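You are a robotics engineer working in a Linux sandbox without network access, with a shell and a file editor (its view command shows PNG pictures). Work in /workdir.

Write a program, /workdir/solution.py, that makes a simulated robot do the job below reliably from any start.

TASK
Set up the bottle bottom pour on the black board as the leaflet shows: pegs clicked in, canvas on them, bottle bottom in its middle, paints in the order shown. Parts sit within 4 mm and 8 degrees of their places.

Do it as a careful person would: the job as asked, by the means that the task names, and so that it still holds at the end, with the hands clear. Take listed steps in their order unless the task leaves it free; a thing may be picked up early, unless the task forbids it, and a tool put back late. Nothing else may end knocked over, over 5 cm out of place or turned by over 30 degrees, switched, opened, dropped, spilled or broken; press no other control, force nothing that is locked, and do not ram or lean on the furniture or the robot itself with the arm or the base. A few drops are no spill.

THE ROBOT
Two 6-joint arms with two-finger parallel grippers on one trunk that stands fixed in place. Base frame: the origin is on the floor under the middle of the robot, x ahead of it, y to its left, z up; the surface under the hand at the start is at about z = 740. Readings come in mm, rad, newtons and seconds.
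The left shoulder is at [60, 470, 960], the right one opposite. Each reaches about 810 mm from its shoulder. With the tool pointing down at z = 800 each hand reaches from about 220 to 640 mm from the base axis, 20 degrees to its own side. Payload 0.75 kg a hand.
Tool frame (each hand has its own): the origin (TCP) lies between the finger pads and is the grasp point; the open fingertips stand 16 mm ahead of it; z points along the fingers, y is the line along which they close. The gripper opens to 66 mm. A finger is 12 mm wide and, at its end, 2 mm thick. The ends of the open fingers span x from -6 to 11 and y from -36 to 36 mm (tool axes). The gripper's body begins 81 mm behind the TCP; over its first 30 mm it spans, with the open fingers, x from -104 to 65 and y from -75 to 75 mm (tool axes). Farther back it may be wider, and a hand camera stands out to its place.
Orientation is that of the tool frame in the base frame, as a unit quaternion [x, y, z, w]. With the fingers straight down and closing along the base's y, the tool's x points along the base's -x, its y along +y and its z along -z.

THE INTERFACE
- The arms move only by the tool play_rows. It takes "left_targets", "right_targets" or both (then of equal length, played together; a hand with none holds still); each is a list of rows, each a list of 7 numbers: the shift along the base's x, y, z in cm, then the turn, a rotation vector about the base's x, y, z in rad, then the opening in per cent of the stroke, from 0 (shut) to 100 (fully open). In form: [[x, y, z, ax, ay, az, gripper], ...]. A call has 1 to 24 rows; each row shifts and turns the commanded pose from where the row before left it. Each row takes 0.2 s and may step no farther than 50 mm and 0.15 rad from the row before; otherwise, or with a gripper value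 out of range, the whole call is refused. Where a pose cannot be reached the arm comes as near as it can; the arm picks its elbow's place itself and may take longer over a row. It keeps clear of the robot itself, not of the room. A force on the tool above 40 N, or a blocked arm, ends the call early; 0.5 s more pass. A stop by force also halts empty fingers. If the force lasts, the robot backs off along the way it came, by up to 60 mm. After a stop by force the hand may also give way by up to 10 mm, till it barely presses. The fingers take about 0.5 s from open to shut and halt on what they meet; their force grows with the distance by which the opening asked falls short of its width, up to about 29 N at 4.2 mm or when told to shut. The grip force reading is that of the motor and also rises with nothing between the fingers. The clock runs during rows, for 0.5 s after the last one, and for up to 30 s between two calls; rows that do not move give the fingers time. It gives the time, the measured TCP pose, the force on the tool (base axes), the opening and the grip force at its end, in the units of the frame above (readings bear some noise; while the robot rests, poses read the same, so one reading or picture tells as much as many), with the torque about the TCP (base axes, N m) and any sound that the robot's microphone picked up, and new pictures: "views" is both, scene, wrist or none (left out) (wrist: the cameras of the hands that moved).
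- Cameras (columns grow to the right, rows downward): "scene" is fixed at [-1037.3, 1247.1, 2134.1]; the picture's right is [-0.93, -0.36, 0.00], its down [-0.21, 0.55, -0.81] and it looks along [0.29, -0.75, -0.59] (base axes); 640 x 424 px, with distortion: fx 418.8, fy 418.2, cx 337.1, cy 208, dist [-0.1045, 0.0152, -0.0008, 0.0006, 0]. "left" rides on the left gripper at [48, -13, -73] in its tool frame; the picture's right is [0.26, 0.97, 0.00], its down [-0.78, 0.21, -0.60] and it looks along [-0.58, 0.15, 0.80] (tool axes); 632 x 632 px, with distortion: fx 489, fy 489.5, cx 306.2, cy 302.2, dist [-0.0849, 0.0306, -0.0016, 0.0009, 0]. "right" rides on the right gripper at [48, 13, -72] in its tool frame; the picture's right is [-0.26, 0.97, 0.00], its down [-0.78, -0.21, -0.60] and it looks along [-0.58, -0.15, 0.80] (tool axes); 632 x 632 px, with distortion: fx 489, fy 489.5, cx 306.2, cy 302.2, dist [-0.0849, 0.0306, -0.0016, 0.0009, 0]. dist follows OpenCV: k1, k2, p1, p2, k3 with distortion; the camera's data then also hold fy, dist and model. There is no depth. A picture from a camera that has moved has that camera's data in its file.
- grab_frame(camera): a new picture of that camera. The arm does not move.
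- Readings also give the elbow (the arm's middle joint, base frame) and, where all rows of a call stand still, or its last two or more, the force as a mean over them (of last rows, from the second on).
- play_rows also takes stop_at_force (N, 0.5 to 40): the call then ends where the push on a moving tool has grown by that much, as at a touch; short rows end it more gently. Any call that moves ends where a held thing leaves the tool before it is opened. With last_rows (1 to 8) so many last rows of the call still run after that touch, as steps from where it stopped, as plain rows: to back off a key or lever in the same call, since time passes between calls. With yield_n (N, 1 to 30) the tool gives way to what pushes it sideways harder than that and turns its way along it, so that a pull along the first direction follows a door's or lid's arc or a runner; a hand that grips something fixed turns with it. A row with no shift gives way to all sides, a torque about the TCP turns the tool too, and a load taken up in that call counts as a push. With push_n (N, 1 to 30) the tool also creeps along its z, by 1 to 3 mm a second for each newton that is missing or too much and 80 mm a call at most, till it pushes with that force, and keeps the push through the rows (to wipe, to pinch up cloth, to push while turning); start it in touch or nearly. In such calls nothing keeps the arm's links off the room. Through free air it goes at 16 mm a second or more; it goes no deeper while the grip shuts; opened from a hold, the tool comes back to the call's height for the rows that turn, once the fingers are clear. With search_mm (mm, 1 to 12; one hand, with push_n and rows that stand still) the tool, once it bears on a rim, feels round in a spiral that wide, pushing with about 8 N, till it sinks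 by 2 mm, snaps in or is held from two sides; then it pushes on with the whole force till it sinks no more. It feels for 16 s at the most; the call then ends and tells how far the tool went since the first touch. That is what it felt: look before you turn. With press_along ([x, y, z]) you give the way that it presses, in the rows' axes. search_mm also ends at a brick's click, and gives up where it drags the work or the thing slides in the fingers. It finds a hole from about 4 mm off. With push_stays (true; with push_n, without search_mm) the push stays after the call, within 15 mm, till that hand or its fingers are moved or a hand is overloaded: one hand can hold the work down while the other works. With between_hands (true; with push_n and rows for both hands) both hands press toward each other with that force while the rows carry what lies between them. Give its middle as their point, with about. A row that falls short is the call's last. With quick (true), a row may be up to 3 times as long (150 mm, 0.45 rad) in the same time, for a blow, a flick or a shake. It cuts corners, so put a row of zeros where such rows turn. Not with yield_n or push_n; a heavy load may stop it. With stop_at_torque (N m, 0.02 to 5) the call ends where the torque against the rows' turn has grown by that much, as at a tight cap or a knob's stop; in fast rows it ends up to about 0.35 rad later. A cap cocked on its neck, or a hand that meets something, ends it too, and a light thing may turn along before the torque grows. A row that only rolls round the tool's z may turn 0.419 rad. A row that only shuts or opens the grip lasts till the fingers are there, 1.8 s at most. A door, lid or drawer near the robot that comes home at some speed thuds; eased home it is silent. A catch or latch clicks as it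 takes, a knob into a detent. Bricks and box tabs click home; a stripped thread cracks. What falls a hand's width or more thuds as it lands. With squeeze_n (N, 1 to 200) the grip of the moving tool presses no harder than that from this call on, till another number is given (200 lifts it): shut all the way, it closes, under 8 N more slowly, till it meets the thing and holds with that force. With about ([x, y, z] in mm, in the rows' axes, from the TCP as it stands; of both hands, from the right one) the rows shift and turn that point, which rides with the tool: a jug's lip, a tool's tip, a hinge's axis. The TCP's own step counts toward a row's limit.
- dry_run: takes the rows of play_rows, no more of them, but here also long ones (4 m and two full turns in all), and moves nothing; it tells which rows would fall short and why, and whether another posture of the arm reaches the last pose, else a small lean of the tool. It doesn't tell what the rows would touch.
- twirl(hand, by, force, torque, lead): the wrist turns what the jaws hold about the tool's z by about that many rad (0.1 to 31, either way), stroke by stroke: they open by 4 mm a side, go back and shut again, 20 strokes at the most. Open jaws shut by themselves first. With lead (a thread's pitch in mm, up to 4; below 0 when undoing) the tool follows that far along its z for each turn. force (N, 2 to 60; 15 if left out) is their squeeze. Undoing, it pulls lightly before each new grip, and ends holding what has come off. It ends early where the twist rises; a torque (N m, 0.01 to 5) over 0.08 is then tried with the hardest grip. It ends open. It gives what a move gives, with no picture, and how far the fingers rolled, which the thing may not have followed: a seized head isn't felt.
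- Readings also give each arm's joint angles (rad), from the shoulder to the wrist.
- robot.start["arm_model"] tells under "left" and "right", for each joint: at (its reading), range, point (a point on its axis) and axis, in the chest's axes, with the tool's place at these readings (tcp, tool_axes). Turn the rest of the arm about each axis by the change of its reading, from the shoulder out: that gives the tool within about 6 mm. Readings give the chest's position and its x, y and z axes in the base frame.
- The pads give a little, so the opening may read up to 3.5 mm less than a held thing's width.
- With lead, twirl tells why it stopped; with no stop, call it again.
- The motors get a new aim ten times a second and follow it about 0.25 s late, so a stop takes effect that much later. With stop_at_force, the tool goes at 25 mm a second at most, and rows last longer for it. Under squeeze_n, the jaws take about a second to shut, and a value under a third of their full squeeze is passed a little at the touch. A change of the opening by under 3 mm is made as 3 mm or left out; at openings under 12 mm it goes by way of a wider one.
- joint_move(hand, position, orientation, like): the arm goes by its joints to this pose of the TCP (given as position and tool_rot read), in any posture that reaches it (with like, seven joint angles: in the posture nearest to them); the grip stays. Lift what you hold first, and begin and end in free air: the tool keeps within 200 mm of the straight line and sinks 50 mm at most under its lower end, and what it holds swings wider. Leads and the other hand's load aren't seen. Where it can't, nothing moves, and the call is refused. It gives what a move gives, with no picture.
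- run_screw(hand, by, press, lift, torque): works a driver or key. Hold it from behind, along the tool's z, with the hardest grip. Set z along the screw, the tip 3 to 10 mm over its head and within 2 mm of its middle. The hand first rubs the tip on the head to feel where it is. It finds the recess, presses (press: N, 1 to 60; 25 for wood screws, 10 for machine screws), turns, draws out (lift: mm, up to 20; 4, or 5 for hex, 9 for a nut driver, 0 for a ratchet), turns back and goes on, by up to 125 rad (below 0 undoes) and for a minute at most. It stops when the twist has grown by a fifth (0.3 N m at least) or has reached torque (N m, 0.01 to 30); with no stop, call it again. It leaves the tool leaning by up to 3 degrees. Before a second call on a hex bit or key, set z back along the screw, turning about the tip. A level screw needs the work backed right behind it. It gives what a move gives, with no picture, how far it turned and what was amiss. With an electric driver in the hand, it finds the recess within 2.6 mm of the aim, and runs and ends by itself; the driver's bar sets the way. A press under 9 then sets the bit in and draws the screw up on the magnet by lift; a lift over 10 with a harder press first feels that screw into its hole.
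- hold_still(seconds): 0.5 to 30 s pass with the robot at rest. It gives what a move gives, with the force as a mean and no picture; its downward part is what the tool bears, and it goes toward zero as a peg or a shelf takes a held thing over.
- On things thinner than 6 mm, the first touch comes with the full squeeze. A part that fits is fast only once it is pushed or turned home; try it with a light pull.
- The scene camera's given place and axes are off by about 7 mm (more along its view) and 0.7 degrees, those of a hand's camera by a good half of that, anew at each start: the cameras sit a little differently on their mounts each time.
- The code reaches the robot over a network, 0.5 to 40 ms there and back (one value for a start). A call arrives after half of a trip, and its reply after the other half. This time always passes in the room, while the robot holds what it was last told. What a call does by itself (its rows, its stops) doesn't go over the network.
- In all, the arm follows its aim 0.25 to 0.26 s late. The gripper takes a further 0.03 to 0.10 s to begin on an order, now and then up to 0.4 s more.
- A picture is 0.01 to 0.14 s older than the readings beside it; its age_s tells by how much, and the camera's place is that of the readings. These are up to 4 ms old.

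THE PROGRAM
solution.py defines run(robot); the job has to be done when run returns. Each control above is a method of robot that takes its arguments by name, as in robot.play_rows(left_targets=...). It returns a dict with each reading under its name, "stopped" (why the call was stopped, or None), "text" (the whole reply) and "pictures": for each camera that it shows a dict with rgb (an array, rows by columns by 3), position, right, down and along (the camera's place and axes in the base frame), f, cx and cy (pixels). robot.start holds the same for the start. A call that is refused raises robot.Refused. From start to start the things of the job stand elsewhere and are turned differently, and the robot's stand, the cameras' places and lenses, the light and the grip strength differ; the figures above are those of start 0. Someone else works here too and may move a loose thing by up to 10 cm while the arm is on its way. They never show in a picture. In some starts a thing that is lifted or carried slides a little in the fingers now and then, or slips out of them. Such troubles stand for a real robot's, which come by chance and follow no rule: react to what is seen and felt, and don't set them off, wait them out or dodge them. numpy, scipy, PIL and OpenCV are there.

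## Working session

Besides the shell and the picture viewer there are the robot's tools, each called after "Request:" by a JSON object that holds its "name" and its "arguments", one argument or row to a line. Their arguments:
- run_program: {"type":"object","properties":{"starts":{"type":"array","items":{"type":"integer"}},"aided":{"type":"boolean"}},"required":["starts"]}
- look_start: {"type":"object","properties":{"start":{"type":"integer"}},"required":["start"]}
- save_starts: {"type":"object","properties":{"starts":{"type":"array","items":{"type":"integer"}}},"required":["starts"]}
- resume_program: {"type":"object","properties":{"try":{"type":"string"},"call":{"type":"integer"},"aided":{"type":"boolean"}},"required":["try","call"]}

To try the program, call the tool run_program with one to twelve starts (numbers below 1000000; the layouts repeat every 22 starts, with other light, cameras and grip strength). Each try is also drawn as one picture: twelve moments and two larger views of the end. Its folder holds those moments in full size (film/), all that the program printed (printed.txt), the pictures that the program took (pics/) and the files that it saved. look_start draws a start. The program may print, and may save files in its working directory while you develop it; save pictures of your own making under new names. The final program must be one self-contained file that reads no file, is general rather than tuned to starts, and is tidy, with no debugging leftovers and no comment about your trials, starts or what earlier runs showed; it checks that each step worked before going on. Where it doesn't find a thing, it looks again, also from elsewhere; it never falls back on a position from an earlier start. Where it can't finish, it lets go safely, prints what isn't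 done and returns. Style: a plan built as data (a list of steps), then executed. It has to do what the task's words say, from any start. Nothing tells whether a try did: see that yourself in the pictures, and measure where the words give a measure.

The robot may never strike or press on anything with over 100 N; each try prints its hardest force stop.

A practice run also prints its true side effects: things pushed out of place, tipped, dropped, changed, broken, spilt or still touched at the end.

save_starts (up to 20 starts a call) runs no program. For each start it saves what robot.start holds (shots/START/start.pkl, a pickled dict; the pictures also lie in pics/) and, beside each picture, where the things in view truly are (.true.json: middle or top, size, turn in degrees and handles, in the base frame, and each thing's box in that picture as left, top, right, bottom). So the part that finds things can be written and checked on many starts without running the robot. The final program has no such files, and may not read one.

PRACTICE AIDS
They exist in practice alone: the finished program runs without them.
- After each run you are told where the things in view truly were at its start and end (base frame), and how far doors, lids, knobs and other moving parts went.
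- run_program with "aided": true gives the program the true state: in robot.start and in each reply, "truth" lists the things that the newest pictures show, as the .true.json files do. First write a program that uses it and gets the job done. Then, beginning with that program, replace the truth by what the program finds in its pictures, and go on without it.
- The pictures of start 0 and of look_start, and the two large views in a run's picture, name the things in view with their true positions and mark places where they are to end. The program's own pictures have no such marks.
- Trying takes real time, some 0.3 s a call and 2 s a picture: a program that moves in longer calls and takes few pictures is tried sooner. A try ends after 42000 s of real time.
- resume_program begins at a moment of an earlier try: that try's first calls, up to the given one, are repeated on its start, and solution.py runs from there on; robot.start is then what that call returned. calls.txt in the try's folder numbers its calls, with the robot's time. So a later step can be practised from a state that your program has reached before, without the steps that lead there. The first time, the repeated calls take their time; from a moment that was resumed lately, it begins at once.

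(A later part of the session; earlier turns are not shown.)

```bash
cd /workdir && cat p/42_shapes.py
```

```text
# ------------------------------------------------------------------------------ shapes

class Lathe:
    """A shape turned about z, given by the z and the radius of its profile's corners."""

    def __init__(self, profile, spacing, disc=0.0):
        self.profile = np.array(profile, float)
        self.spacing, self.disc = spacing, disc
        self.bottom, self.top = self.profile[[0, -1], 0]
        self.radius = self.profile[:, 1].max()

    def radius_at(self, z):
        return np.interp(z, *self.profile.T, left=-1, right=-1)

    def block(self, pose):
        return Block(pose, (self.radius, self.radius, self.top), round=True)

    def balls(self):
        """Small balls on the surface: x, y, z and radius."""
        levels = np.union1d(self.profile[:, 0], np.linspace(self.bottom, self.top, 5))
        points = np.vstack([circle(self.radius_at(z), 12, z) for z in levels])
        return np.c_[points, np.zeros(len(points))]

    def outline(self, eye):
        """The silhouette as seen from the eye, and the disc on top where it shows."""
        corners = np.vstack([(self.bottom, 0), self.profile, (self.top, 0)])
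        slopes = np.diff(corners, axis=0)
        parts = [ring(self.disc, 24, self.top)] if self.disc and eye[2] > self.top + 40 else []
        for (z, radius), before, after in zip(self.profile, slopes, slopes[1:]):
            rim = ring(radius, math.ceil(2 * math.pi * radius / self.spacing), z)
            faces = [unit(rise * rim.across - flare * Z) for rise, flare in (before, after)]
            facing = [((eye - rim.points) * face).sum(1) > 0 for face in faces]
            rim.across = unit(faces[0] + faces[1])
            parts.append(rim[facing[0] != facing[1]])
            rise, flare = after
            cosine = (radius + flare * (eye[2] - z) / max(rise, 1e-6)) / max(norm(eye[:2]), 1e-6)
            count = int(rise / self.spacing)
            for sign in (1, -1) if count and abs(cosine) < 1 else ():
                outward = turn(2, heading(eye) + sign * math.acos(cosine))[:3, 0]
                along = rise * Z + flare * outward
                points = z * Z + radius * outward + np.outer(np.arange(count) + 0.5, along) / count
                parts.append(Outline(points, np.tile(outward, (count, 1)),
                                     np.tile(unit(along), (count, 1)), np.zeros(count)))
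        outline = sum(parts[1:], parts[0])
        rays = outline.points + 0.6 * outline.across + np.multiply.outer(
            np.linspace(-1, 1, 31) * 2 * self.top, unit(eye - outline.points))
        covered = (norm(rays[..., :2]) < self.radius_at(rays[..., 2])).any(0)
        return outline[~covered | (outline.points[:, 2] == self.top) & (outline.across[:, 2] == 0)]


class Dome(Lathe):
    """The bottle bottom, which is told by the five dark lines in its grooves."""

    def __init__(self):
        super().__init__([(-12.5, 28.5), (-2, 28), (7, 24), (12.5, 17)], 5)
        out = np.arange(4, 24.1, 2)
        groove = Outline(np.c_[out, 0 * out, 7.3 - out ** 3 / 1200], np.tile(Y, (len(out), 1)),
                         unit(X - np.outer(out ** 2 / 400, Z)), np.full(len(out), 2.5))
        self.star = sum((groove.at(turn(2, rad(72 * k))) for k in range(1, 5)), groove)

    def outline(self, eye):
        facing = (np.cross(self.star.along, self.star.across) * unit(eye - self.star.points)).sum(1)
        return self.star[facing > 0.45]


class Slab:
    """A box, given by half its size. Its outline has the inner edges only if these show."""

    def __init__(self, half, spacing, inner_edges, bevel=0.0):
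        self.half, self.inner_edges = np.array(half, float), inner_edges
        self.bottom, self.top, self.radius = -half[2], half[2], half[0]
        edges = []
        for k, a, b in itertools.product(range(3), (1, -1), (1, -1)):
            along, first, second = np.roll(np.eye(3), -k, 0) * [[1], [a], [b]]
            count = max(int(2 * half[k] / spacing), 8 * inner_edges)
            steps = ((np.arange(count) + 0.5) / max(count, 1) * 2 - 1)[:, None]
            edges.append((Outline((first + second + steps * along) * (self.half - bevel),
                                  np.tile(unit(first + second), (count, 1)),
                                  np.tile(along, (count, 1)), np.zeros(count)),
                          np.tile([first, second], (count, 1, 1))))
        self.edges = sum((edge for edge, _ in edges[1:]), edges[0][0])
        self.faces = np.concatenate([faces for _, faces in edges])

    def block(self, pose):
        return Block(pose, self.half)

    def balls(self):
        return np.c_[self.edges.points, np.zeros(len(self.faces))]

    def outline(self, eye):
        facing = ((eye - self.edges.points)[:, None] * self.faces).sum(2) > 0
        return self.edges[facing.any(1) if self.inner_edges else facing[:, 0] != facing[:, 1]]


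PEG = Lathe([(-17.5, 3.2), (-16.5, 4), (-6.501, 4), (-6.5, 9.5), (11.5, 9.5), (17.5, 7.5)], 2.5)
POT = Lathe([(-26, 17.5), (19.999, 22), (20, 23.5), (26, 23.5)], 5, disc=18)
PLAIN_POT = Lathe(POT.profile, 5)
DOME = Dome()
CANVAS = Slab((75, 75, 8.5), 6, True, bevel=np.array([0.3, 0.3, 0.8]))
TRAY = Slab((150, 110, 4.5), 15, False)


# ------------------------------------------------------------------------------ colours

def tint(strong, weak):
    """A layer that tells how far some colour channels outshine the others, from 0 to 255."""
    def paint(rgb):
        high, low = rgb[..., strong], rgb[..., weak]
        return 255 * (high.min(-1) - low.max(-1)) / (high.max(-1) + 10)
    return paint


def colours(rgb):
    return rgb


def darkness(rgb):
    return -rgb[..., 1]


def brightness(rgb):
    """Paleness in per cent of the picture's median."""
    return 100 * paleness(rgb) / (np.median(paleness(rgb)) + 1)


def whiteness(rgb):
    """How much paler each spot is than its surroundings."""
    pale = np.log(paleness(rgb) + 10)
    around = cv2.medianBlur(cv2.resize(paleness(rgb), None, fx=0.125, fy=0.125).astype(np.uint8), 25)
    return 400 * (pale - np.log(cv2.resize(around, pale.shape[::-1]) + 10.0))


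def red_light(rgb):
    return np.maximum(rgb[..., 0] - 1.15 * rgb[..., 1:].max(-1), 0)


redness, woodenness, blueness = tint([0], [1, 2]), tint([0], [2]), tint([1, 2], [0])
# Each paint with the layer that shows it and the value above which it does.
PAINTS = {'navy': (tint([2], [0, 1]), 65), 'white': (whiteness, 30), 'green': (tint([1], [0, 2]), 40),
          'turquoise': (blueness, 50), 'yellow': (tint([0, 1], [2]), 115)}


# ------------------------------------------------------------------------------ seeking

def vote(views, paint, threshold, points):
    """For each point, the share of the views in which a layer lies above the threshold there."""
    values = np.array([view.read(paint, points) for view in views])
    return (values > threshold).sum(0) / (np.isfinite(values).sum(0) + 1)


def spots(views, paint, threshold, points, count, span=0):
    """The points of a grid around which the views agree on a patch of a layer, the best first.

    With a span, in steps of the grid, patches that end within it all round come before stripes.
    """
    votes = cv2.GaussianBlur(vote(views, paint, threshold, points), (0, 0), 2)
    if span:
        steps = circle(span, 16)[:8, :2].round().astype(int)
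        votes -= 0.4 * np.max([np.roll(votes, step, (0, 1)) + np.roll(votes, -step, (0, 1))
                               for step in steps], 0)
    peaks = (votes == cv2.dilate(votes, np.ones((7, 7)))) & (votes > (0.1 if span else 0.17))
    peaks &= np.isfinite(points[..., 0])
    return points[peaks][np.argsort(-votes[peaks])][:count]


def seek_outline(views, outline_for, poses, offsets, paint, blur, contrast):
    """Tries each pose at all offsets. Returns the best place for each, the best of them first."""
    results = []
    for pose in poses:
        scores = np.zeros(len(offsets))
        for view in views:
            outline = outline_for(carry(inverse(pose), view.eye)).at(pose)
            _, normals, _ = image_normals(view, outline)
            steps = normals * (blur * view.lens[0, 0] / norm(outline.points - view.eye))[:, None]
            pixels = view.project(outline.points + offsets[:, None])
            inner, outer = (sample(view.layer(paint), pixels + k * steps) for k in (-1, 1))
            if outline.width.any():
                inner, outer = sample(view.layer(paint), pixels), np.maximum(inner, outer)
            change = inner - outer
            response = np.clip(norm(change) if change.ndim == 3 else change, 0, 3 * contrast)
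            scores += np.nansum(response - contrast, 1) / max(len(steps), 1)
        results.append((scores.max(), shift(*offsets[scores.argmax()]) @ pose))
    return [pose for _, pose in sorted(results, key=lambda result: -result[0])]


def offsets_within(reach, step, heights=(0,)):
    ticks = np.arange(-reach, reach + step / 2, step)
    return np.stack(grid(ticks, ticks, heights), 1)


def showing(views, point, count=5):
    """The views that have a point in sight, the nearest first."""
    views = [view for view in views if np.isfinite(view.read(paleness, np.array([point]))[0])]
    return sorted(views, key=lambda view: norm(view.eye - point))[:count]


def best_fit(fits):
    return max(fits, key=lambda fit: fit.score)


def lying(point, tilt, count):
    return shift(*point) @ turn(2, np.arange(count) * 2 * math.pi / count) @ turn(1, tilt)


def scan(views, outline_for, centre, reach, yaws, paint, contrast):
    """The likeliest level poses of a large thing anywhere within reach of a place."""
    tiles = level_grid(centre, max(round(reach / 100 - 0.5), 0) * 100, 100).reshape(-1, 3)
    poses = [shift(*tile) @ turn(2, yaw) for tile in tiles for yaw in yaws]
    poses = seek_outline(views, outline_for, poses, offsets_within(50, 12.5), paint, 9, contrast)
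    poses = [pose @ turn(2, rad(more)) for pose in poses[:4] for more in (-4, 0, 4)]
    return seek_outline(views, outline_for, poses, offsets_within(9, 3), paint, 3, contrast)[:4]


def find_trays(views):
    """Poses of the wooden boards that the parts lie on and around."""
    trays = []
    for spot in spots(views, woodenness, 50, level_grid([500, 0, TABLE + TRAY.top], 700, 25), 3):
        near = showing(views, spot, 7)
        poses = scan(near, TRAY.outline, spot, 150, rad(np.arange(0, 180, 10)), woodenness, 25)
        fit = best_fit(fit_outline(near, TRAY.outline, pose, [6, 6, 0.5, 0, 0, 0.1], (6, 4, 2, 2),
                                   woodenness, 25) for pose in poses)
        wood = vote(near, woodenness, 50, carry(fit.pose, level_grid(TRAY.top * Z, 100, 20))).mean()
        if fit.share > 0.45 and wood > 0.3 and all(norm(fit.pose[:3, 3] - tray[:3, 3]) > 200
                                                   for tray in trays):
            trays.append(fit.pose)
    return trays


# The leaflet's frame lies on the table under the middle of its lower edge, with y toward its back.
# Its last picture shows the finished board from above.
SHEET = turn(0, rad(60)) @ shift(y=155)
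PLAN_VIEW, PLAN_SCALE = SHEET @ shift(126.3, -84.8), 0.3433


def plan_outline(eye):
    pale = sum((ring(8, 10).at(shift(*socket * PLAN_SCALE)) for socket in SOCKETS),
               rectangle(26, 26, 8).at(shift(y=-17.8)))
    pale.across = -pale.across
    return (rectangle(51.5, 51.5, 14) + pale).at(PLAN_VIEW)


def find_leaflet(views):
    outline = plan_outline(None)
    poses = scan(views, lambda eye: outline, [700, 0, TABLE], 350, rad(np.arange(-120, -59, 10)),
                 darkness, 25)
    fit = best_fit(fit_outline(views, lambda eye: outline, pose, [8, 8, 1, 0, 0, 0.1],
                               (5, 3, 2, 1.5), darkness, 25) for pose in poses)
    return fit if fit.share > 0.7 and fit.hits > 90 else None


def paint_order(views, leaflet):
    """The paints as the leaflet shows them in the sockets, or None if the views don't tell."""
    order = []
    for socket in SOCKETS:
        disc = carry(leaflet @ PLAN_VIEW, circle(2.5, 6) + socket * PLAN_SCALE)
        seen = np.concatenate([view.read(colours, disc) for view in views])
        seen = seen[np.isfinite(seen[:, 0])]
        if not len(seen):
            return None
        strength = {paint: layer(np.median(seen, 0)) / threshold
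                    for paint, (layer, threshold) in PAINTS.items() if paint != 'white'}
        order.append(max(strength, key=strength.get) if max(strength.values()) > 0.6 else 'white')
    return order if len(set(order)) == len(order) else None
```

```bash
cd /workdir && cat p/50_arm.py p/60_calibrate.py
```

```text
# ------------------------------------------------------------------------------ an arm

# Expected size of the errors of an arm: joint offsets, pose of its foot, pose of its camera.
ARM_ERRORS = np.array([0.012] * 3 + [0.04] * 3 + [6] * 3 + [0.005] * 3 + [4] * 3 + [0.005] * 3)
WORKING_RANGES = JOINT_RANGES + [[0.07, 0.07, 0.45, 0.07, 0.07, 0.07],
                                 [-0.07, -0.005, -0.07, -0.07, -0.07, -0.07]]
JOINT_COST = np.array([1.0, 1.0, 1.0, 0.5, 0.5, 0.3])
# Joints stick and slip, so smaller corrections than these are not tried.
FINEST_STEP = np.array([0.0009, 0.001, 0.0014, 0.005, 0.003, 0.012])
STIFFNESS = np.array([650, 220, 550, 100, 200, 50])  # N m for each rad
MOST_TRIM = np.array([0.002, 0.005, 0.003, 0.003, 0.003, 0.003])


def friction_lag(q):
    """How far the joints come to rest from their aim: after a falling and after a rising move."""
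    reach = norm(joint_frames(q)[3][:2, 3]) / 1000
    return np.array([[0.002, 0.093 * reach + 0.003, 0.011, 0.002, 0.006, 0.002],
                     [-0.002, 0.025 * reach - 0.006, -0.001, -0.002, -0.002, -0.002]])


def usable(q, slack=0.0):
    """Whether joint readings keep off the end stops and off a stretched elbow."""
    return ((q > WORKING_RANGES[0] - slack) & (q < WORKING_RANGES[1] + slack)).all(-1)


class Arm:
    """One arm: its calibrated model, its latest readings and the ways to move it."""

    def __init__(self, robot, hand):
        self.robot, self.hand = robot, hand
        self.foot = shift(*SHOULDERS[hand])
        self.errors = np.zeros(len(ARM_ERRORS))
        self.load, self.sounds = np.zeros((0, 4)), ''
        self.note(robot.start)
        self.opening = min(self.gap, STROKE)
        self.aim = self.q.copy()
        self.trim = np.zeros((2, 6))

    # The model.

    @property
    def mount(self):
        return displaced(nominal_mount(self.hand), self.errors[12:])

    @property
    def tool(self):
        return self.tool_at(self.q)

    def slip(self, q):
        """How far the true joint angles lie from these readings."""
        shove, swivel = self.errors[6:9], self.errors[9:12]
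        tip = joint_frames(q)[-1][..., :3, 3]
        weights = np.array([0.001] * 3 + [0.5] * 3)
        error = np.concatenate([shove + np.cross(swivel, tip), swivel + 0 * tip], -1) * weights
        slopes = jacobian(q) * weights[:, None]
        across = np.swapaxes(slopes, -1, -2)
        return self.errors[:6] + np.linalg.solve(across @ slopes + 1e-4 * np.eye(6),
                                                 across @ error[..., None])[..., 0]

    def tool_at(self, q):
        """Where the tool truly is at these joint readings."""
        return self.read_pose(q + self.slip(q))

    def read_pose(self, q):
        """Where the robot takes the tool to be at these joint readings."""
        return self.foot @ joint_frames(q)[-1]

    def solve(self, tools, bend):
        """Joint readings for true tool poses; NaN where these lie out of reach."""
        true = joint_angles(inverse(self.foot) @ tools, bend)
        near = usable(true - self.errors[:6], 0.07)
        q = np.where(near[..., None], true - self.errors[:6], np.nan)
        for _ in range(3):
            q[near] = true[near] - self.slip(q[near])
        return np.where(usable(q)[..., None], q, np.nan)

    def azimuth_of(self, point):
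        return heading(np.asarray(point)[:2] - self.foot[:2, 3])

    def room(self, q, blocks, balls=None):
        """Clearance of the hand, its load and the forearm at each row of joint readings."""
        balls = np.vstack([hand_balls(self.opening), self.load]) if balls is None else balls
        frames = joint_frames(np.atleast_2d(q + self.slip(np.asarray(q))))
        forearm = carry(self.foot @ frames[2], np.outer([120, 180, 240], Z))
        points = np.concatenate([carry(self.foot @ frames[-1], balls[:, :3]), forearm], 1)
        return clearance(points, np.r_[balls[:, 3], 40, 40, 40], blocks)

    # Readings.

    def note(self, reply):
        """Takes in a reply. The finer pose reading sharpens the joint readings."""
        name = self.hand + '_'
        q = np.array(reply[name + 'joint angles'])[JOINT_SLOTS] * JOINT_SIGNS[self.hand]
        pose = make_pose(Rotation.from_quat(reply[name + 'tool_rot']).as_matrix(),
                         reply[name + 'position'])
        noise = np.array([0.1] * 3 + [0.001] * 3)
        slopes = jacobian(q) / noise[:, None]
        self.q = q + np.linalg.solve(slopes.T @ slopes + np.eye(6) / 0.001 ** 2,
                                     slopes.T @ (difference(pose, self.read_pose(q)) / noise))
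        self.gap = reply[name + 'finger_gap']
        self.sounds += str(reply.get('heard', ''))
        self.reply = reply
        return reply

    def photograph(self):
        picture = self.robot.grab_frame(camera=self.hand)['pictures'][self.hand]
        return View(picture, self.tool, self.mount, self.gap)

    # Moves.

    def lag(self, q, rising):
        falling_lag, rising_lag = friction_lag(q) + self.trim
        return np.where(rising, rising_lag, falling_lag)

    def aim_joints(self, aim):
        """Gives the joints a new aim; by rows if the robot finds no way of its own."""
        pose, like = self.read_pose(aim), np.zeros(7)
        like[JOINT_SLOTS] = aim * JOINT_SIGNS[self.hand]
        try:
            self.note(self.robot.joint_move(
                hand=self.hand, position=pose[:3, 3].tolist(), like=like.tolist(),
                orientation=Rotation.from_matrix(pose[:3, :3]).as_quat().tolist()))
            stopped, self.aim = self.reply['stopped'], aim
        except self.robot.Refused:
            count = int(abs(aim - self.aim) @ [0.8, 0.8, 0.6, 0.35, 0.35, 0.35] / 0.045) + 1
            stopped = self.play(np.linspace(self.aim, aim, count + 1)[1:])
        if stopped or abs(self.q - aim).max() > 0.2:
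            self.aim = self.q.copy()
            raise (Stuck if 'limit' in str(stopped) else Trouble)(f'the {self.hand} arm did not arrive')

    def swing(self, q):
        """Goes by the joints to these readings, through free air."""
        self.aim_joints(q - self.lag(q, q > self.q))

    def relax(self):
        """Aims the joints at where they are, so that the hand presses on nothing."""
        self.aim_joints(self.q - (friction_lag(self.q) + self.trim).mean(0))

    def play(self, aims, rest=1, **options):
        """Plays rows through these joint aims, then rests for some rows."""
        poses = self.read_pose(np.vstack([self.aim, *aims]))
        steps = [difference(b, a) * [0.1, 0.1, 0.1, 1, 1, 1] for a, b in zip(poses, poses[1:])]
        rows = [[*map(float, step), float(100 * self.opening / STROKE)]
                for step in steps + [np.zeros(6)] * rest]
        self.aim = np.vstack([self.aim, *aims])[-1]
        for first in range(0, len(rows), 24):
            try:
                reply = self.note(self.robot.play_rows(
                    **{self.hand + '_targets': rows[first:first + 24]}, **options))
            except self.robot.Refused as refusal:
                reply = {'stopped': str(refusal)}
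            if reply['stopped'] or 'out of reach' in reply['text']:
                self.aim = self.q.copy()
                return reply['stopped'] or 'out of reach'
        return None

    def grip(self, opening, squeeze=None):
        self.opening = float(np.clip(opening, 0, STROKE))
        self.play([], rest=3, **({'squeeze_n': squeeze} if squeeze else {}))

    def glide(self, goal, pace=12.0, **options):
        """Moves the tool straight to a true pose, pace mm a row, allowing for joint friction."""
        start = self.tool
        step = difference(goal, start)
        count = math.ceil(max(norm(step[:3]) / pace, norm(step[3:]) / 0.08, 1))
        tools = np.array([displaced(start, step * (k + 1) / count) for k in range(count)])
        path = self.solve(tools, np.sign(self.q[4] + self.errors[4]))
        if np.isnan(path).any() or abs(np.diff(np.vstack([self.q, path]), axis=0)).max() > 0.6:
            raise Trouble(f'the {self.hand} arm has no straight way')
        aims, held, way = [self.aim], self.q, np.zeros(6)
        for q in path:
            moving = abs(q - held) > FINEST_STEP
            turning = moving & (np.sign(q - held) != way)
            way = np.where(moving, np.sign(q - held), way)
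            if len(aims) == 1:
                aims.append(np.where(turning, held - self.lag(held, way > 0), self.aim))
            held = np.where(moving, q, held)
            aims.append(np.where(moving, q - self.lag(q, way > 0), aims[-1]))
        stopped = self.play(aims[1:], **options)
        if not stopped:
            self.trim += 0.2 * (self.q - held) * [way < 0, way > 0]
            self.trim = np.clip(self.trim, -MOST_TRIM, MOST_TRIM)
        return stopped

    def press(self, goal, force):
        """Aims the tool at a pose and, through the give of its joints, pushes straight down there."""
        q = self.solve(goal, np.sign(self.q[4] + self.errors[4]))
        if np.isnan(q).any():
            raise Trouble(f'the {self.hand} arm has no straight way')
        torques = -force * jacobian(q)[2] / 1000
        aim = q - self.lag(q, torques > 0) + torques / STIFFNESS
        return self.play(np.linspace(self.aim, aim, 4 + int(force / 4))[1:], rest=2)

    def click(self, goal):
        """Presses harder and harder at a pose until something snaps. Tells whether it did."""
        for force in (8, 15, 22, 29):
            if 'snap' in self.sounds or self.press(goal, force):
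                break
        self.relax()
        return 'snap' in self.sounds

    def settle(self, goal, tolerance=1.0, tries=5):
        """Corrects the tool's pose in free air until the readings agree with the goal."""
        for _ in range(tries):
            error = difference(goal, self.tool)
            if norm(error[:3]) < tolerance and norm(error[3:]) < 0.025 * tolerance:
                break
            self.glide(goal)

    def creep(self, goal):
        """Goes toward a pose a bit at a time. Tells whether it got there or was held back."""
        start = self.tool
        step = difference(goal, start)
        count = math.ceil(norm(step[:3]) / 9)
        for k in range(count):
            pose = displaced(start, step * (k + 1) / count)
            stopped = self.glide(pose, 4.5)
            behind = difference(pose, self.tool)[:3]
            if stopped or behind @ unit(step[:3]) > 5.5 or norm(behind) > 10:
                self.relax()
                return False
        return True

    def approach(self, goal, tolerance):
        if not self.creep(goal):
            raise Trouble(f'something is in the way of the {self.hand} hand')
        self.settle(goal, tolerance)

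    def route(self, goal, blocks):
        """Joint waypoints from here to the goal that keep clear of the blocks, or None."""
        def free(a, b, margin):
            count = int(max(abs(b - a) * JOINT_COST) / 0.03) + 2
            return self.room(np.linspace(a, b, count), blocks).min() > margin

        def raised(q, height):
            return q - np.array([0, 1, 0, 0, 0, 0]) * height

        room = self.room([self.q, goal], blocks).min()
        margin = min(25, 0.7 * room - 0.5, room - 0.5)
        middle = (self.q + goal) / 2
        ways = [[]] + [[raised(middle, h)] for h in (0.15, 0.3)]
        ways += [[raised(self.q, h), raised(goal, h)] for h in (0.12, 0.25, 0.4, 0.6)]
        detours = np.random.default_rng(0).normal(size=(60, 6)) * [0.3, 0.3, 0.3, 0.5, 0.5, 0.5]
        ways += [[raised(self.q, 0.1), raised(middle, 0.3) + d, raised(goal, 0.1)] for d in detours]
        for way in ways:
            stops = np.array([self.q, *way, goal])
            if usable(stops[1:-1]).all() and all(free(a, b, margin) for a, b in zip(stops, stops[1:])):
                return stops
        return None

    def travel(self, goal, blocks):
        stops = self.route(goal, blocks)
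        if stops is None:
            raise Trouble(f'the {self.hand} arm has no free way')
        for a, b in zip(stops, stops[1:]):
            count = int(max(abs(b - a) * JOINT_COST) / 0.55) + 1
            for q in np.linspace(a, b, count + 1)[1:]:
                self.swing(q)
        self.play([], rest=2)

    def viewpoints(self, target, distances, azimuths, tilts):
        """Joint readings from which the camera looks at a target in the given directions."""
        distance, azimuth, tilt, roll = grid(distances, azimuths, tilts, rad(range(0, 360, 20)))
        cameras = shift(*target) @ pointing(azimuth, tilt, roll) @ shift(z=-distance)
        return np.vstack([self.solve(cameras @ inverse(self.mount), bend) for bend in (1, -1)])

    def easiest(self, options, blocks, margin=25):
        """Of many joint readings, the nearest that leave enough room, or None."""
        options = options[np.isfinite(options[:, 0])]
        cost = abs(options - self.q) @ JOINT_COST
        for batch in np.array_split(options[np.argsort(cost)], len(options) // 100 + 1):
            clear = self.room(batch, blocks) > margin if len(batch) else []
            if np.any(clear):
                return batch[np.argmax(clear)]
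        return None


# ------------------------------------------------------------------------------ calibration

PLATFORM = Block(shift(-115, 0, 790), (300, 700, 45))
TABLETOP = Block(shift(500, 0, TABLE - 200), (900, 1200, 200))
# Until the things have been found, the hands keep above them and short of the table's back.
UNKNOWN = [Block(shift(500, 0, 620), (900, 1200, 200)), Block(shift(940, 0, 900), (300, 900, 130)),
           PLATFORM]
AHEAD = np.array([470, 0, BOARD_TOP])


def calibrate(arms, sightings, board):
    """Fits the errors of the arms and the board's pose to sightings of the board.

    An arm's sighting holds its joint readings, some marked points and the directions in which its
    camera saw them. Returns the board's pose and the miss of each sighting, in rad.
    """
    size = len(ARM_ERRORS)

    def apply(values):
        for k, arm in enumerate(arms):
            arm.errors = values[k * size:(k + 1) * size] * ARM_ERRORS
        return displaced(board, np.r_[values[-3:-1] * 10, 0, 0, 0, values[-1] / 20])

    def misses(values):
        pose = apply(values)
        return np.concatenate([
            unit(np.einsum('nij,nkj->nki', (inverse(arm.tool_at(q) @ arm.mount) @ pose)[:, :3],
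                           np.insert(points, 3, 1, 2))) - rays for arm, q, points, rays in stacks])

    stacks = [(arm, *map(np.array, zip(*sightings[arm]))) for arm in arms if sightings[arm]]
    start = np.concatenate([arm.errors / ARM_ERRORS for arm in arms] + [np.zeros(3)])
    values = least_squares(lambda v: np.r_[misses(v).ravel() / 0.0015, v[:-3]], start,
                           loss='soft_l1', f_scale=2).x
    return apply(values), norm(misses(values)).mean(1)


def sighting(arm, view, fit):
    points = fit.points[np.linspace(0, len(fit.points) - 1, 12).astype(int)]
    return arm.q, points, unit(carry(inverse(view.pose) @ fit.pose, points))


def varied_postures(arm, target, count, blocks):
    """Postures that look at the target and differ as much as can be, in a handy order."""
    azimuths = arm.azimuth_of(target) + rad([-70, -35, 0, 35, 70, 140, -140])
    options = arm.viewpoints(target, [230, 300, 370], azimuths, rad([12, 28, 42]))
    options = options[(abs(options[:, 3]) < 1.9) & (abs(options[:, 5]) < 2.8)
                      & (options[:, 2] > 0.7) & (abs(options[:, 4]) > 0.35)]
    options = options[np.random.default_rng(0).permutation(len(options))[:600]]
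    options = options[arm.room(options, blocks) > 45]
    chosen, apart = [], np.full(len(options), np.inf)
    while len(options) and len(chosen) < count:
        chosen.append(options[apart.argmax()])
        apart = np.minimum(apart, norm((options - chosen[-1]) * [2, 1.5, 1.5, 0.8, 1, 0.5]))
    while chosen:
        yield chosen.pop(int(np.argmin(abs(np.array(chosen) - arm.q) @ JOINT_COST)))
```

```bash
cd /workdir && cat p/70_parts.py
```

```text
# ------------------------------------------------------------------------------ the parts

PAD_X = 2.5


@dataclass(eq=False)
class Grips:
    """Tool poses in a part's frame at which the fingers, opened so far, shut on the same width.

    Grips of the same kind leave the part lying alike in the hand.
    """
    width: float
    opening: float
    tools: np.ndarray
    costs: np.ndarray
    kinds: np.ndarray = None
    upright_only: bool = False


def grips_across(width, opening, tilts, heights, bites, azimuths=(0,), cost=0.0, upright_only=False):
    """Grips across a round part: the point bite mm behind the fingertips lies on its axis.

    Seen end-on, a part without marks on its top shows nothing of how it slides; such grips cost more.
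    """
    tilt, height, bite, azimuth, roll = grid(rad(tilts), heights, bites, rad(azimuths), (0, math.pi))
    tools = shift(z=height) @ pointing(azimuth, tilt, roll) @ shift(-PAD_X, 0, bite - FINGERTIP)
    costs = cost + abs(height - heights[0]) / 10 + abs(bite - bites[0]) / 3
    if len(azimuths) == 1:
        sight = np.arccos(abs(tools[:, 2, :3] @ unit(np.array([45, 0, -82]))))
        costs += 22 * np.clip(rad(28) - sight, 0, None)
    return Grips(width, opening, tools, costs, upright_only=upright_only)


def grips_by_ends(length, opening, bites, cost):
    bite, roll = grid(bites, (-math.pi / 2, math.pi / 2))
    tools = pointing(0, math.pi / 2, roll) @ shift(-PAD_X, 0, bite - FINGERTIP)
    return Grips(length, opening, tools, cost + abs(bite - bites[0]) / 3)


def grips_by_edge(level_tools, asides):
    """Grips on the faces of the canvas, the hand pitched just enough to clear what lies below."""
    kind, pitch = grid(np.arange(len(level_tools)), rad(np.arange(14, 42, 2)))
    tools = level_tools[kind] @ turn(0, pitch * np.sign(level_tools[kind, 2, 1]))
    return Grips(17, 36, tools, 12 * (pitch - pitch[0]) + abs(asides[kind]) / 40, kinds=kind)


class Part:
    """A thing to be set in place: its shape, its last known pose, how it is found and held.

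    A part without symmetry is round. attitudes lists the tilts in which it can be put down on the
    way, with their costs. An outline counts as found with least_share of it and least_hits points.
    """
    symmetry, attitudes, squeeze, tolerance = 0, [], 200, 2.3
    least_share, least_hits, doubt = 0.55, 40, 0.15

    def __init__(self, name):
        self.name, self.pose, self.whereabouts = name, None, AHEAD

    def lose(self, pose):
        """Forgets the pose, but for where to begin the search."""
        self.pose, self.whereabouts = None, np.minimum(pose[:3, 3], [math.inf, math.inf, BOARD_TOP + 35])

    def tidied(self, pose):
        """A round part's pose, spun about its axis so that its y axis is level."""
        if self.symmetry:
            return pose
        return shift(*pose[:3, 3]) @ turn(2, heading(pose[:, 2])) @ turn(1, lean(pose))

    def spun_like(self, pose, other):
        """A round part's pose, spun about its axis so that it comes nearest to another."""
        if self.symmetry:
            return pose
        m = inverse(pose) @ other
        return pose @ turn(2, math.atan2(m[1, 0] - m[0, 1], m[0, 0] + m[1, 1]))

    def spins(self, pose):
        """Turns about its own axis that leave the part looking the same, and their costs."""
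        count = self.symmetry or 45
        if self.symmetry or abs(pose[2, 2]) > 0.9:
            return np.arange(count) * 2 * math.pi / count, np.zeros(count)
        spins = rad(np.arange(-50, 51, 10))
        return spins, 3 * abs(spins)

    def hanging(self, grip):
        """What a grip becomes once the part is lifted."""
        return grip

    def keeping(self, grips, grip):
        """The grips in which the part can be set down from this one."""
        return Grips(grips.width, grips.opening, grip[None], np.zeros(1))

    def miss(self, goal):
        """How far the part lies from a pose, and by what angle it is turned from it."""
        error = inverse(goal) @ self.pose
        spin = wrap(heading(error[:, 0]), 2 * math.pi / self.symmetry) if self.symmetry else 0
        return norm(error[:3, 3]), math.hypot(lean(error), spin)

    def seated(self, goal, slack):
        distance, angle = self.miss(goal)
        return distance < self.tolerance + slack and angle < rad(5 + slack)

    def fit(self, views, pose, freedom, spans, floor=-math.inf):
        fit = fit_outline(views, self.shape.outline, pose, freedom, spans, self.layer, self.contrast, floor)
        fit.pose = self.spun_like(fit.pose, pose)
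        return fit

    def credible(self, views, fit):
        return fit.share > self.least_share and fit.hits > self.least_hits

    def find(self, scene, views, centre, reach):
        """Fits of everything within reach of a place that the views show to be like this part."""
        fits = []
        for near, poses in self.guesses(views, lambda step: scene.surface(self, centre, reach, step)):
            tries = [self.fit(near, pose, [5] * 3 + [self.doubt] * 3, (5, 3, 2, 1.5, 1.2), scene.floor(pose))
                     for pose in poses]
            fits += [fit for fit in tries if self.credible(near, fit)]
        return fits


class Peg(Part):
    shape, layer, contrast = PEG, staticmethod(red_light), 10
    least_share, least_hits, doubt = 0.45, 25, 0.3
    attitudes, clicked, pressed = [(rad(90), 0.0)], False, False
    grips = [grips_across(19, 27, [0, 15, 30, 34, 38, 42, 46, 50, 54, 58, 65, 75, 90, 105, 120, 130,
                                   140, 150, 165, 180], [6, 10], [6, 3.5]),
             grips_by_ends(35, 43, [6, 3.5], 1.0),
             grips_across(19, 23, range(50, 131, 5), [6, 0], [3], cost=3.0),
             grips_across(8, 15, [90, 105, 120, 135, 150], [-14.5], [4, 2], cost=4.0)]
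    thumb = grips_across(0, 0, [0, 10, 20], [PEG.top], [0])

    def in_hole(self, goal):
        distance, angle = self.miss(goal)
        return distance < 8 and angle < 0.25

    def seated(self, goal, slack):
        return self.clicked and self.in_hole(goal)

    def guesses(self, views, surface):
        for spot in spots(views, redness, 90, surface(3) + 11 * Z, 7):
            near = showing(views, spot)
            poses = [*lying(spot, rad(95), 12), shift(*spot), shift(*spot) @ DOWNWARD]
            poses = seek_outline(near, PEG.outline, poses, offsets_within(9, 3, (-6, 0, 6)), redness, 2.5, 25)
            reverse = [shift(*pose[:3, 2] * 10) @ pose @ turn(0, math.pi) for pose in poses[:3]]
            yield near, poses[:3] + reverse + [pose for pose in poses[3:] if lean(pose) < 0.1]


class Pot(Part):
    layer, contrast, squeeze, least_hits, tolerance = staticmethod(colours), 14, 12, 50, 3.6
    attitudes = [(0, 0.0), (rad(83), 2.0)]
    grips = [grips_across(47, 56, [0, 10, 20, 30], [22], [12], upright_only=True),
             grips_across(47, 53, [38, 44, 47, 50, 54, 58, 62, 66, 70], [22], [7], cost=0.5, upright_only=True),
             grips_across(42, 55, [34, 38, 42, 46, 50, 54, 58, 65, 75, 90, 105, 120, 130, 140, 150],
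                          [4, 8], [12], cost=0.3)]

    def __init__(self, paint):
        super().__init__(f'{paint} paint')
        self.paint, self.shape = PAINTS[paint], PLAIN_POT if paint == 'white' else POT

    def credible(self, views, fit):
        spine = [(0, 0, z) for z in (-20, -10, 0)] if lean(fit.pose) > 1 else circle(9, 5, POT.top)
        return super().credible(views, fit) and vote(views, *self.paint, carry(fit.pose, spine)).mean() > 0.4

    def guesses(self, views, surface):
        for height, upright in ((50, True), (21, False)):
            for spot in spots(views, *self.paint, surface(5) + height * Z, 6, span=9):
                near = showing(views, spot)
                poses = [shift(*spot - POT.top * Z)] if upright else lying(spot, rad(83), 16)
                offsets = offsets_within(12, 4, (-11, -4, 2, 8) if upright else (-1, 6))
                yield near, seek_outline(near, self.shape.outline, poses, offsets, colours, 3, 14)[:3]


class BottleBottom(Part):
    shape, layer, contrast, squeeze, symmetry, least_share = DOME, staticmethod(darkness), 25, 5, 5, 0.6
    attitudes = [(0, 0.0)]
    grips = [grips_across(57, STROKE, [0, 10, 20, 30, 40], [-5, -3], [4.5], range(0, 72, 12))]

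    def guesses(self, views, surface):
        for spot in spots(views, blueness, 30, surface(6) + 17.5 * Z, 4):
            near = showing(views, spot)
            poses = shift(*spot - 5 * Z) @ turn(2, rad(np.arange(0, 72, 9)))
            offsets = offsets_within(12, 2, (-4.5, 0, 4.5))
            yield near, seek_outline(near, DOME.outline, poses, offsets, darkness, 3, 20)[:2]


class Canvas(Part):
    """It is taken by its faces at an edge. Lifted, it lines up with the fingers and hangs aslant."""
    shape, layer, contrast, symmetry = CANVAS, staticmethod(colours), 14, 4
    least_hits, doubt = 70, 0.1
    asides, rolls = grid([0, -24, 24, -36, 36], rad([-90, 90]))
    grips = [grips_by_edge(shift(8 - CANVAS.half[0], asides) @ pointing(0, math.pi / 2, rolls), asides)]

    def hanging(self, grip):
        return grip @ turn(0, math.asin(grip[2, 2]) * np.sign(grip[2, 1]))

    def keeping(self, grips, grip):
        return grips_by_edge(grip[None], np.zeros(1))

    def guesses(self, views, surface):
        for level in (TABLE + 50, TABLE + 35, TABLE + 18):
            for spot in spots(views, brightness, 120, surface(25) * [1, 1, 0] + (level + CANVAS.top) * Z, 2):
                near = showing(views, spot, 6)
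                yield near, scan(near, CANVAS.outline, spot - CANVAS.top * Z, 150,
                                 rad(np.arange(0, 90, 10)), colours, 14)


# ------------------------------------------------------------------------------ the scene

class Scene:
    """What is known of the table: the boards, the leaflet and the parts."""

    def __init__(self, board):
        self.board, self.leaflet, self.stand, self.trays, self.fixtures = board, None, None, [], []
        self.pegs = [Peg(f'peg {k + 1}') for k in range(len(HOLES))]
        self.canvas, self.dome = Canvas('canvas'), BottleBottom('bottle bottom')
        self.pots = {paint: Pot(paint) for paint in PAINTS}
        self.parts = [*self.pegs, self.canvas, self.dome, *self.pots.values()]

    def add_leaflet(self, leaflet):
        self.leaflet = Block(leaflet @ SHEET @ shift(z=-60), (213, 153, 62))
        self.fixtures.append(self.leaflet)

    def add_stand(self):
        """The canvas lies on a cross on its tray, which has a rack at its other end."""
        tray = min(self.trays, key=lambda pose: norm(pose[:3, 3] - self.canvas.pose[:3, 3]))
        side = np.sign(carry(inverse(tray), self.canvas.pose[:3, 3])[0])
        self.stand = tray @ shift(50 * side, 0, 15)
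        self.fixtures += [Block(self.stand, (81, 10, 19)), Block(self.stand, (10, 81, 19)),
                          Block(tray @ shift(-113 * side, 0, 6), (13.5, 85, 10.5))]

    def move_board(self, pose):
        """The board takes along what stands on it."""
        for part in self.others(None):
            if self.heights(part.pose[:3, 3]) > BOARD_TOP - 1:
                part.pose = pose @ inverse(self.board) @ part.pose
        self.board = pose

    def grounds(self):
        thickness = BOARD_TOP - TABLE
        return [TABLETOP, Block(self.board @ shift(0, 2, -thickness), (BOARD_HALF, BOARD_HALF, thickness)),
                *map(TRAY.block, self.trays)]

    def others(self, part):
        return [other for other in self.parts if other is not part and other.pose is not None]

    def things(self, without=None):
        return [PLATFORM, *self.fixtures] + [part.shape.block(part.pose) for part in self.others(without)]

    def blocks(self):
        return self.grounds() + self.things()

    def heights(self, points, part=None):
        """Heights of what a part would rest on at these points."""
        supports = self.grounds()
        if part is self.dome and self.canvas.pose is not None:
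            supports.append(CANVAS.block(self.canvas.pose))
        return np.max([np.where(block.distance(points * [1, 1, 0] + block.pose[2, 3] * Z) < 0,
                                block.pose[2, 3] + block.half[2], TABLE) for block in supports], 0)

    def vacant(self, part, points):
        """Whether the middle of a part could be at these points, for all the other things."""
        blocks = [self.leaflet] + [other.shape.block(other.pose) for other in self.others(part)]
        return np.min([block.distance(points) for block in blocks], 0) > 0.4 * part.shape.top

    def surface(self, part, centre, reach, step):
        """A grid on the ground where a part may lie; NaN where the room is taken."""
        points = level_grid(centre, reach, step)
        points[..., 2] = self.heights(points, part)
        if part is not self.canvas:
            points[~self.vacant(part, points + min(part.shape.radius, part.shape.top) * Z)] = np.nan
        return points

    def floor(self, pose):
        """The level below which nothing shows of a part that is sunk into the board."""
        sunk = lean(pose) < 0.4 and self.heights(pose[:3, 3]) > BOARD_TOP - 1
        return BOARD_TOP + 1 if sunk else -math.inf

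    def rested(self, part, pose):
        """A measured pose, set down on the ground where it lies within a hair of it."""
        gap = clearance(carry(pose, part.shape.balls()[:, :3])[None], 0, self.grounds())[0]
        return shift(z=-gap) @ pose if abs(gap) < 3.5 else pose

    def free_spots(self, part):
        """Points on flat ground, well within the area that the boards span, with room for a part."""
        corners = np.vstack([carry(block.pose, np.stack(grid([-1, 1], [-1, 1], [0]), 1) * block.half)
                             for block in self.grounds()[1:]])
        spots = np.stack(grid(np.arange(280, 700, 12.0), np.arange(-420, 421, 12.0), [1]), 1)
        spots = spots[(spots @ ConvexHull(corners[:, :2]).equations.T).max(1) < -35]
        heights = self.heights(spots[:, None] + circle(part.shape.top + 2, 12))
        spots[:, 2] = heights[:, 0]
        pits = carry(self.board, SOCKETS + HOLES)
        pit_radii = np.array([22] * len(SOCKETS) + [5] * len(HOLES))
        room = clearance(spots[:, None] + np.outer([10, 25, 40], Z), 0, self.things(part))
        return spots[(np.ptp(heights, axis=1) < 1) & (room > part.shape.radius + 12)
                     & (norm(spots[:, None] - pits) > pit_radii + part.shape.top + 4).all(1)]


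# ------------------------------------------------------------------------------ planning holds

HOVER = 45.0
# Where nothing else will do, the padded model of the hand may reach this far into a thing.
BRUSH = -1.5


@dataclass
class Hold:
    """How an arm holds a part at some pose, and the way by which the hand comes and goes.

    hover and lifted are the joint readings at the far end of that way, without and with the part.
    """
    arm: Arm
    grips: Grips
    pose: np.ndarray
    tool: np.ndarray
    way: np.ndarray
    hover: np.ndarray
    lifted: np.ndarray
    cost: float


def awkwardness(q):
    """Cost of postures near a stretched elbow, a straight wrist or an end stop."""
    to_stop = np.minimum(q - JOINT_RANGES[0], JOINT_RANGES[1] - q).min(-1)
    return (12 * np.clip(0.95 - q[..., 2], 0, 1) ** 2 + 25 * np.clip(0.55 - abs(q[..., 4]), 0, 1) ** 2
            + 4 * np.clip(0.25 - to_stop, 0, 1) + 0.1 * abs(q[..., 3]))


def holds_with(scene, arm, part, pose, grips, setting_down):
    """The best hold of each kind that an arm can take with these grips on a part at this pose."""
    spins, spin_costs = part.spins(pose)
    spin, grip = grid(np.arange(len(spins)), np.arange(len(grips.tools)))
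    poses = pose @ turn(2, spins[spin])
    tools = poses @ grips.tools[grip]
    downward = tools[:, 2, 2] < -0.2
    spin, grip, poses, tools = spin[downward], grip[downward], poses[downward], tools[downward]
    backward = -tools[:, :3, 2]
    ways = [0 * backward + Z, backward, unit(backward * [1, 1, 0] + 0.15 * Z)]
    ways = ways[2:] if part is scene.canvas else ways[:1] if setting_down else ways
    hand, body = hand_balls(grips.opening), carry(pose, part.shape.balls()[::2, :3])
    grounds, things, best = scene.grounds(), scene.things(part), {}
    for way, bend in itertools.product(ways, (1, -1)):
        q = np.array([arm.solve(shift(*(way * away).T) @ tools, bend) for away in (0, HOVER / 3, HOVER)])
        sag = 2 * CANVAS.radius * backward[:, 2]
        lifted = arm.solve(shift(z=sag + 22) @ tools, bend) if part is scene.canvas else q[-1]
        fine = np.flatnonzero(abs(np.diff([*q, lifted], axis=0)).max((0, 2), initial=0) < 0.6)
        above_ground = arm.room(q[0, fine], grounds, hand)
        fine, above_ground = fine[above_ground > BRUSH], above_ground[above_ground > BRUSH]
        rooms = [arm.room(step[fine], things + grounds * (k > 0), hand) for k, step in enumerate(q)]
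        if not setting_down and part is not scene.canvas:
            rooms += [clearance(body + away * way[fine, None], 0, things + grounds) + 3
                      for away in (HOVER / 3, HOVER)]
        room = np.min(rooms, 0)
        costs = (awkwardness(q[:, fine]).max(0) + spin_costs[spin[fine]] + grips.costs[grip[fine]] / 2
                 + 0.25 * np.clip(10 - np.minimum(room, above_ground + 10), 0, None)
                 + 3 * np.clip(1.2 - np.minimum(room, above_ground + 0.5), 0, None)
                 + 0.5 * (1 - way[fine, 2]) + 0.6 * (1 + tools[fine, 2, 2]))
        for k, cost in zip(fine[room > BRUSH], costs[room > BRUSH]):
            kind = (arm, grips, grip[k] if grips.kinds is None else grips.kinds[grip[k]])
            if kind not in best or cost < best[kind].cost:
                best[kind] = Hold(arm, grips, poses[k], tools[k], way[k], q[-1, k], lifted[k], cost)
    return best


def holds_at(scene, arms, part, pose, setting_down=False, held=None):
    """The holds of all kinds that the arms can take on a part at this pose, or keep on it."""
    choices = [(arm, grips) for arm in arms for grips in part.grips
               if not grips.upright_only or lean(pose) < 0.3] + ([held] if held else [])
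    return {kind: hold for arm, grips in choices
            for kind, hold in holds_with(scene, arm, part, pose, grips, setting_down).items()}


def cheapest_pair(firsts, seconds):
    """Of two sets of holds, the pair of one kind that costs least: cost, first and second."""
    pairs = [(hold.cost + seconds[kind].cost, hold, seconds[kind])
             for kind, hold in firsts.items() if kind in seconds]
    return min(pairs, key=lambda pair: pair[0], default=(math.inf, None, None))


def stopovers(scene, part, arms):
    """Poses at which a part can rest within easy reach of these arms, with what they cost."""
    spots = scene.free_spots(part)
    strain = np.max([abs(norm(spots[:, :2] - arm.foot[:2, 3]) - 440) for arm in arms], 0)
    strain -= np.minimum(clearance(spots[:, None] + 25 * Z, 0, scene.things(part)), 90)
    while len(spots):
        spot = spots[strain.argmin()]
        for tilt, cost in part.attitudes:
            for pose in lying(np.zeros(3), tilt, 12 if tilt else 1):
                lowest = carry(pose, part.shape.balls()[:, :3])[:, 2].min()
                yield shift(*spot - lowest * Z) @ pose, cost
        apart = norm(spots - spot) > 40
        spots, strain = spots[apart], strain[apart]


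def plan_move(scene, arms, part, goal, held=None, regrip=False):
    """The next move of a part, to its goal or to a stop on the way: the holds at its two ends.

    held gives the arm and its grip if the part is in the hand already; regrip asks for a new one.
    """
    sources = ({(*held, 0): Hold(*held, None, held[0].tool, Z, None, None, 0.0)} if held
               else holds_at(scene, arms, part, part.tidied(part.pose)))
    targets = holds_at(scene, arms, part, goal, True, None if regrip and part.attitudes else held)
    if not sources or not targets:
        raise Stuck(f'no hand can {"set down" if sources else "take"} the {part.name}')
    least, *best = cheapest_pair(sources, targets)
    ends = [min(holds.values(), key=lambda hold: hold.cost) for holds in (sources, targets)]
    bound = ends[0].cost + ends[1].cost + 4
    arms = [arm for arm in arms if arm in (ends[0].arm, ends[1].arm)]
    for count, (pose, cost) in enumerate(stopovers(scene, part, arms) if part.attitudes else []):
        if least < bound + count / 20 or count > 150:
            break
        between = holds_at(scene, arms, part, pose, True, held)
        there, *pair = cheapest_pair(sources, between)
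        anew = {kind: hold for kind, hold in between.items() if kind[:2] != held}
        total = there + min(cheapest_pair(anew, targets)[0], 30) + cost + 1
        if total < least:
            least, best = total, pair
    if best[0] is None:
        raise Stuck(f'there is no way to bring the {part.name} to its place')
    return best
```

```bash
cd /workdir && cat p/80_lookout.py
```

```text
# ------------------------------------------------------------------------------ looking

MIDDLE = np.array([480, 0, TABLE])
# Rounds of views over the left half of the table, mirrored for the right half: the x and y looked
# at, and the tilt and azimuth of the camera in degrees.
SURVEY = [[(370, 220, 8, 0), (370, 450, 8, 0), (620, 450, 22, 0), (620, 220, 22, 0), (480, 340, 40, 0),
           (480, 340, 40, -80), (480, 340, 40, 70), (450, 30, 20, -50)],
          [(280, 100, 12, -90), (270, 340, 15, -90), (400, 620, 15, 30), (650, 600, 30, 20),
           (730, 340, 35, -10), (640, 60, 30, -40), (520, 250, 30, -40), (480, 420, 25, 140)]]


class Lookout:
    """Moves the arms about, one at a time, and keeps the scene up to date with their cameras."""

    def __init__(self, robot):
        self.arms = [Arm(robot, hand) for hand in SIDES]
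        self.scene, self.parked, self.surveyed = None, set(), False
        self.board_state = 'known'

    def blocks(self):
        return self.scene.blocks() if self.surveyed else UNKNOWN

    def park(self, arm):
        if arm not in self.parked:
            arm.travel(arm.solve(shift(330, arm.foot[1, 3], 1010) @ pointing(0, 0.3), 1), self.blocks())
            self.parked.add(arm)

    def go(self, arm, q):
        for other in self.arms:
            if other is not arm:
                self.park(other)
        self.parked.discard(arm)
        arm.travel(q, self.blocks())

    def view(self, arm, target, distances, azimuths, tilts):
        """A list with a picture of the target from the handiest of these directions, if any will do."""
        q = arm.easiest(arm.viewpoints(target, distances, azimuths, tilts), self.blocks() + UNKNOWN[:1])
        if q is None:
            return []
        arm.grip(STROKE)
        self.go(arm, q)
        return [arm.photograph()]

    def look_around(self, target, distance, count):
        """Pictures of a place from several sides, taken by the arm that is nearer or at work."""
        arm = min((arm for arm in self.arms if not len(arm.load)),
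                  key=lambda arm: norm(target[:2] - arm.foot[:2, 3]) + 150 * (arm in self.parked))
        views = []
        for swing, tilts in ((-55, (25, 35)), (55, (25, 35)), (0, (8, 15, 25)), (180, (15, 25)), (0, (45, 55))):
            if len(views) < count:
                azimuths = arm.azimuth_of(target) + rad(swing + np.array([-15, 0, 15]))
                views += self.view(arm, target, [distance, 1.2 * distance], azimuths, rad(tilts))
        return views

    def find_board(self, arm):
        """Seeks the black board ahead. Returns its rough pose and a sighting of it."""
        for offset, tilt in itertools.product(((0, 0), (0, -110), (0, 110), (110, 0)), (15, 28)):
            target = AHEAD + [*offset, 0]
            for view in self.view(arm, target, [430, 400], [arm.azimuth_of(target)], rad([tilt])):
                fit = board_as_seen(view, shift(*target), math.pi)
                if fit:
                    return on_level(fit.pose, BOARD_TOP), sighting(arm, view, fit)
        raise Trouble('the black board is not to be seen')

    def calibrate(self):
        """Both arms look at the board from many postures, which tells their errors and its pose."""
        for arm in self.arms:
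            self.park(arm)
        board, first = self.find_board(self.arms[0])
        sightings = {arm: [] for arm in self.arms}
        sightings[self.arms[0]].append(first)
        for arm in self.arms:
            for q in varied_postures(arm, board[:3, 3], 13, UNKNOWN):
                self.go(arm, q)
                view = arm.photograph()
                fit = board_as_seen(view, board, rad(10))
                if fit:
                    sightings[arm].append(sighting(arm, view, fit))
                    if len(sightings[arm]) in (3, 6):
                        board, _ = calibrate(self.arms, sightings, board)
            board, misses = calibrate(self.arms, sightings, board)
            if len(sightings[arm]) < 7 or np.median(misses) > 0.003:
                raise Trouble(f'the {arm.hand} arm could not be calibrated')
        self.scene = Scene(board)

    def sweep(self, places):
        views = []
        for arm in sorted(self.arms, key=lambda arm: arm in self.parked):
            side = SIDES[arm.hand]
            for x, y, tilt, azimuth in places:
                views += self.view(arm, np.array([x, y * side, TABLE + 10]), [370, 400],
                                   rad(azimuth * side + np.array([-10, 10])), rad([tilt]))
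        return views

    def claim(self, part, fits):
        """Gives a part the best of these fits that no other part stands in the way of."""
        fits = [fit for fit in fits if self.scene.vacant(part, fit.pose[:3, 3])]
        if fits:
            part.pose = self.scene.rested(part, best_fit(fits).pose)
        return bool(fits)

    def survey(self):
        """Finds the trays and all parts, with more pictures for as long as something is missing."""
        scene, views = self.scene, []
        for places in SURVEY:
            views += self.sweep(places)
            scene.trays = find_trays(views)
            for part in scene.parts:
                if part.pose is None:
                    self.claim(part, part.find(self.scene, views, MIDDLE, 700))
            if len(scene.trays) == 2 and all(part.pose is not None for part in scene.parts):
                break
        if len(scene.trays) < 2 or scene.canvas.pose is None:
            raise Trouble('the wooden boards or the canvas are not to be seen')
        scene.add_stand()
        self.surveyed = True

    def read_leaflet(self):
        """Finds the leaflet and returns the order of the paints that it shows."""
        views = []
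        for distance, (x, y), tilt in ((480, (760, 0), 60), (420, (760, -120), 55), (420, (760, 120), 55)):
            for arm in sorted(self.arms, key=lambda arm: arm in self.parked):
                azimuths = rad(np.array([-15, -25]) * SIDES[arm.hand])
                views += self.view(arm, np.array([x, y, 850]), [distance], azimuths, rad([tilt]))
            fit = find_leaflet(views)
            order = fit and paint_order(views, fit.pose)
            if order:
                self.scene.add_leaflet(fit.pose)
                return order
        raise Trouble('the leaflet cannot be read')

    def locate(self, part):
        """Finds a lost part: close to where it was last seen, then farther and farther around."""
        views = []
        for distance, reach, count in ((210 + part.shape.radius, 50, 2), (380, 170, 3)):
            views += self.look_around(part.whereabouts, distance, count)
            if self.claim(part, part.find(self.scene, views, part.whereabouts, reach)):
                return
        for places in SURVEY:
            views += self.sweep(places)
            if self.claim(part, part.find(self.scene, views, MIDDLE, 700)):
                return
        raise Stuck(f'the {part.name} is nowhere to be seen')

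    def confirm(self, part, views, pose):
        """Gives a part the pose at which the views show it, which has to be close to this one."""
        fit = part.fit(views, pose, [4, 4, 0.7, 0.1, 0.1, 0.15], (5, 3, 2, 1.2, 1.2), self.scene.floor(pose))
        if fit.share < 0.6 or fit.hits < 12 or norm(difference(fit.pose, pose)[:3]) > 6:
            part.lose(pose)
            raise Trouble(f'the {part.name} is not where it was thought to be')
        part.pose = self.scene.rested(part, fit.pose)

    def track_board(self, views, covers=()):
        """Follows the board by what the views show of its markings."""
        scene = self.scene
        fit = fit_markings(views, scene.board, [2, 2, 0, 0, 0, 0.005], (3, 2, 1.2), [*scene.things(), *covers])
        if fit.in_sight >= 25 and fit.share > 0.6:
            scene.move_board(fit.pose)
        elif fit.in_sight >= 25 and fit.share < 0.4 and self.board_state == 'known':
            self.board_state = 'lost'
            raise Trouble('the black board is not where it was thought to be')

    def locate_board(self):
        scene = self.scene
        views = self.look_around(scene.board[:3, 3], 400, 3)
        yaws = heading(scene.board[:, 0]) + rad(np.arange(-40, 41, 2.5))
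        guesses = [scene.board] + [seek_markings(view, scene.board, yaws) for view in views]
        fit = best_fit(fit_markings(views, on_level(guess, BOARD_TOP), [20, 20, 0, 0, 0, 0.1], (7, 5, 3, 1.5, 1.5), [])
                       for guess in guesses)
        if fit.share < 0.35:
            raise Trouble('the black board is not to be seen')
        scene.move_board(fit.pose)
        self.board_state = 'just seen'
```

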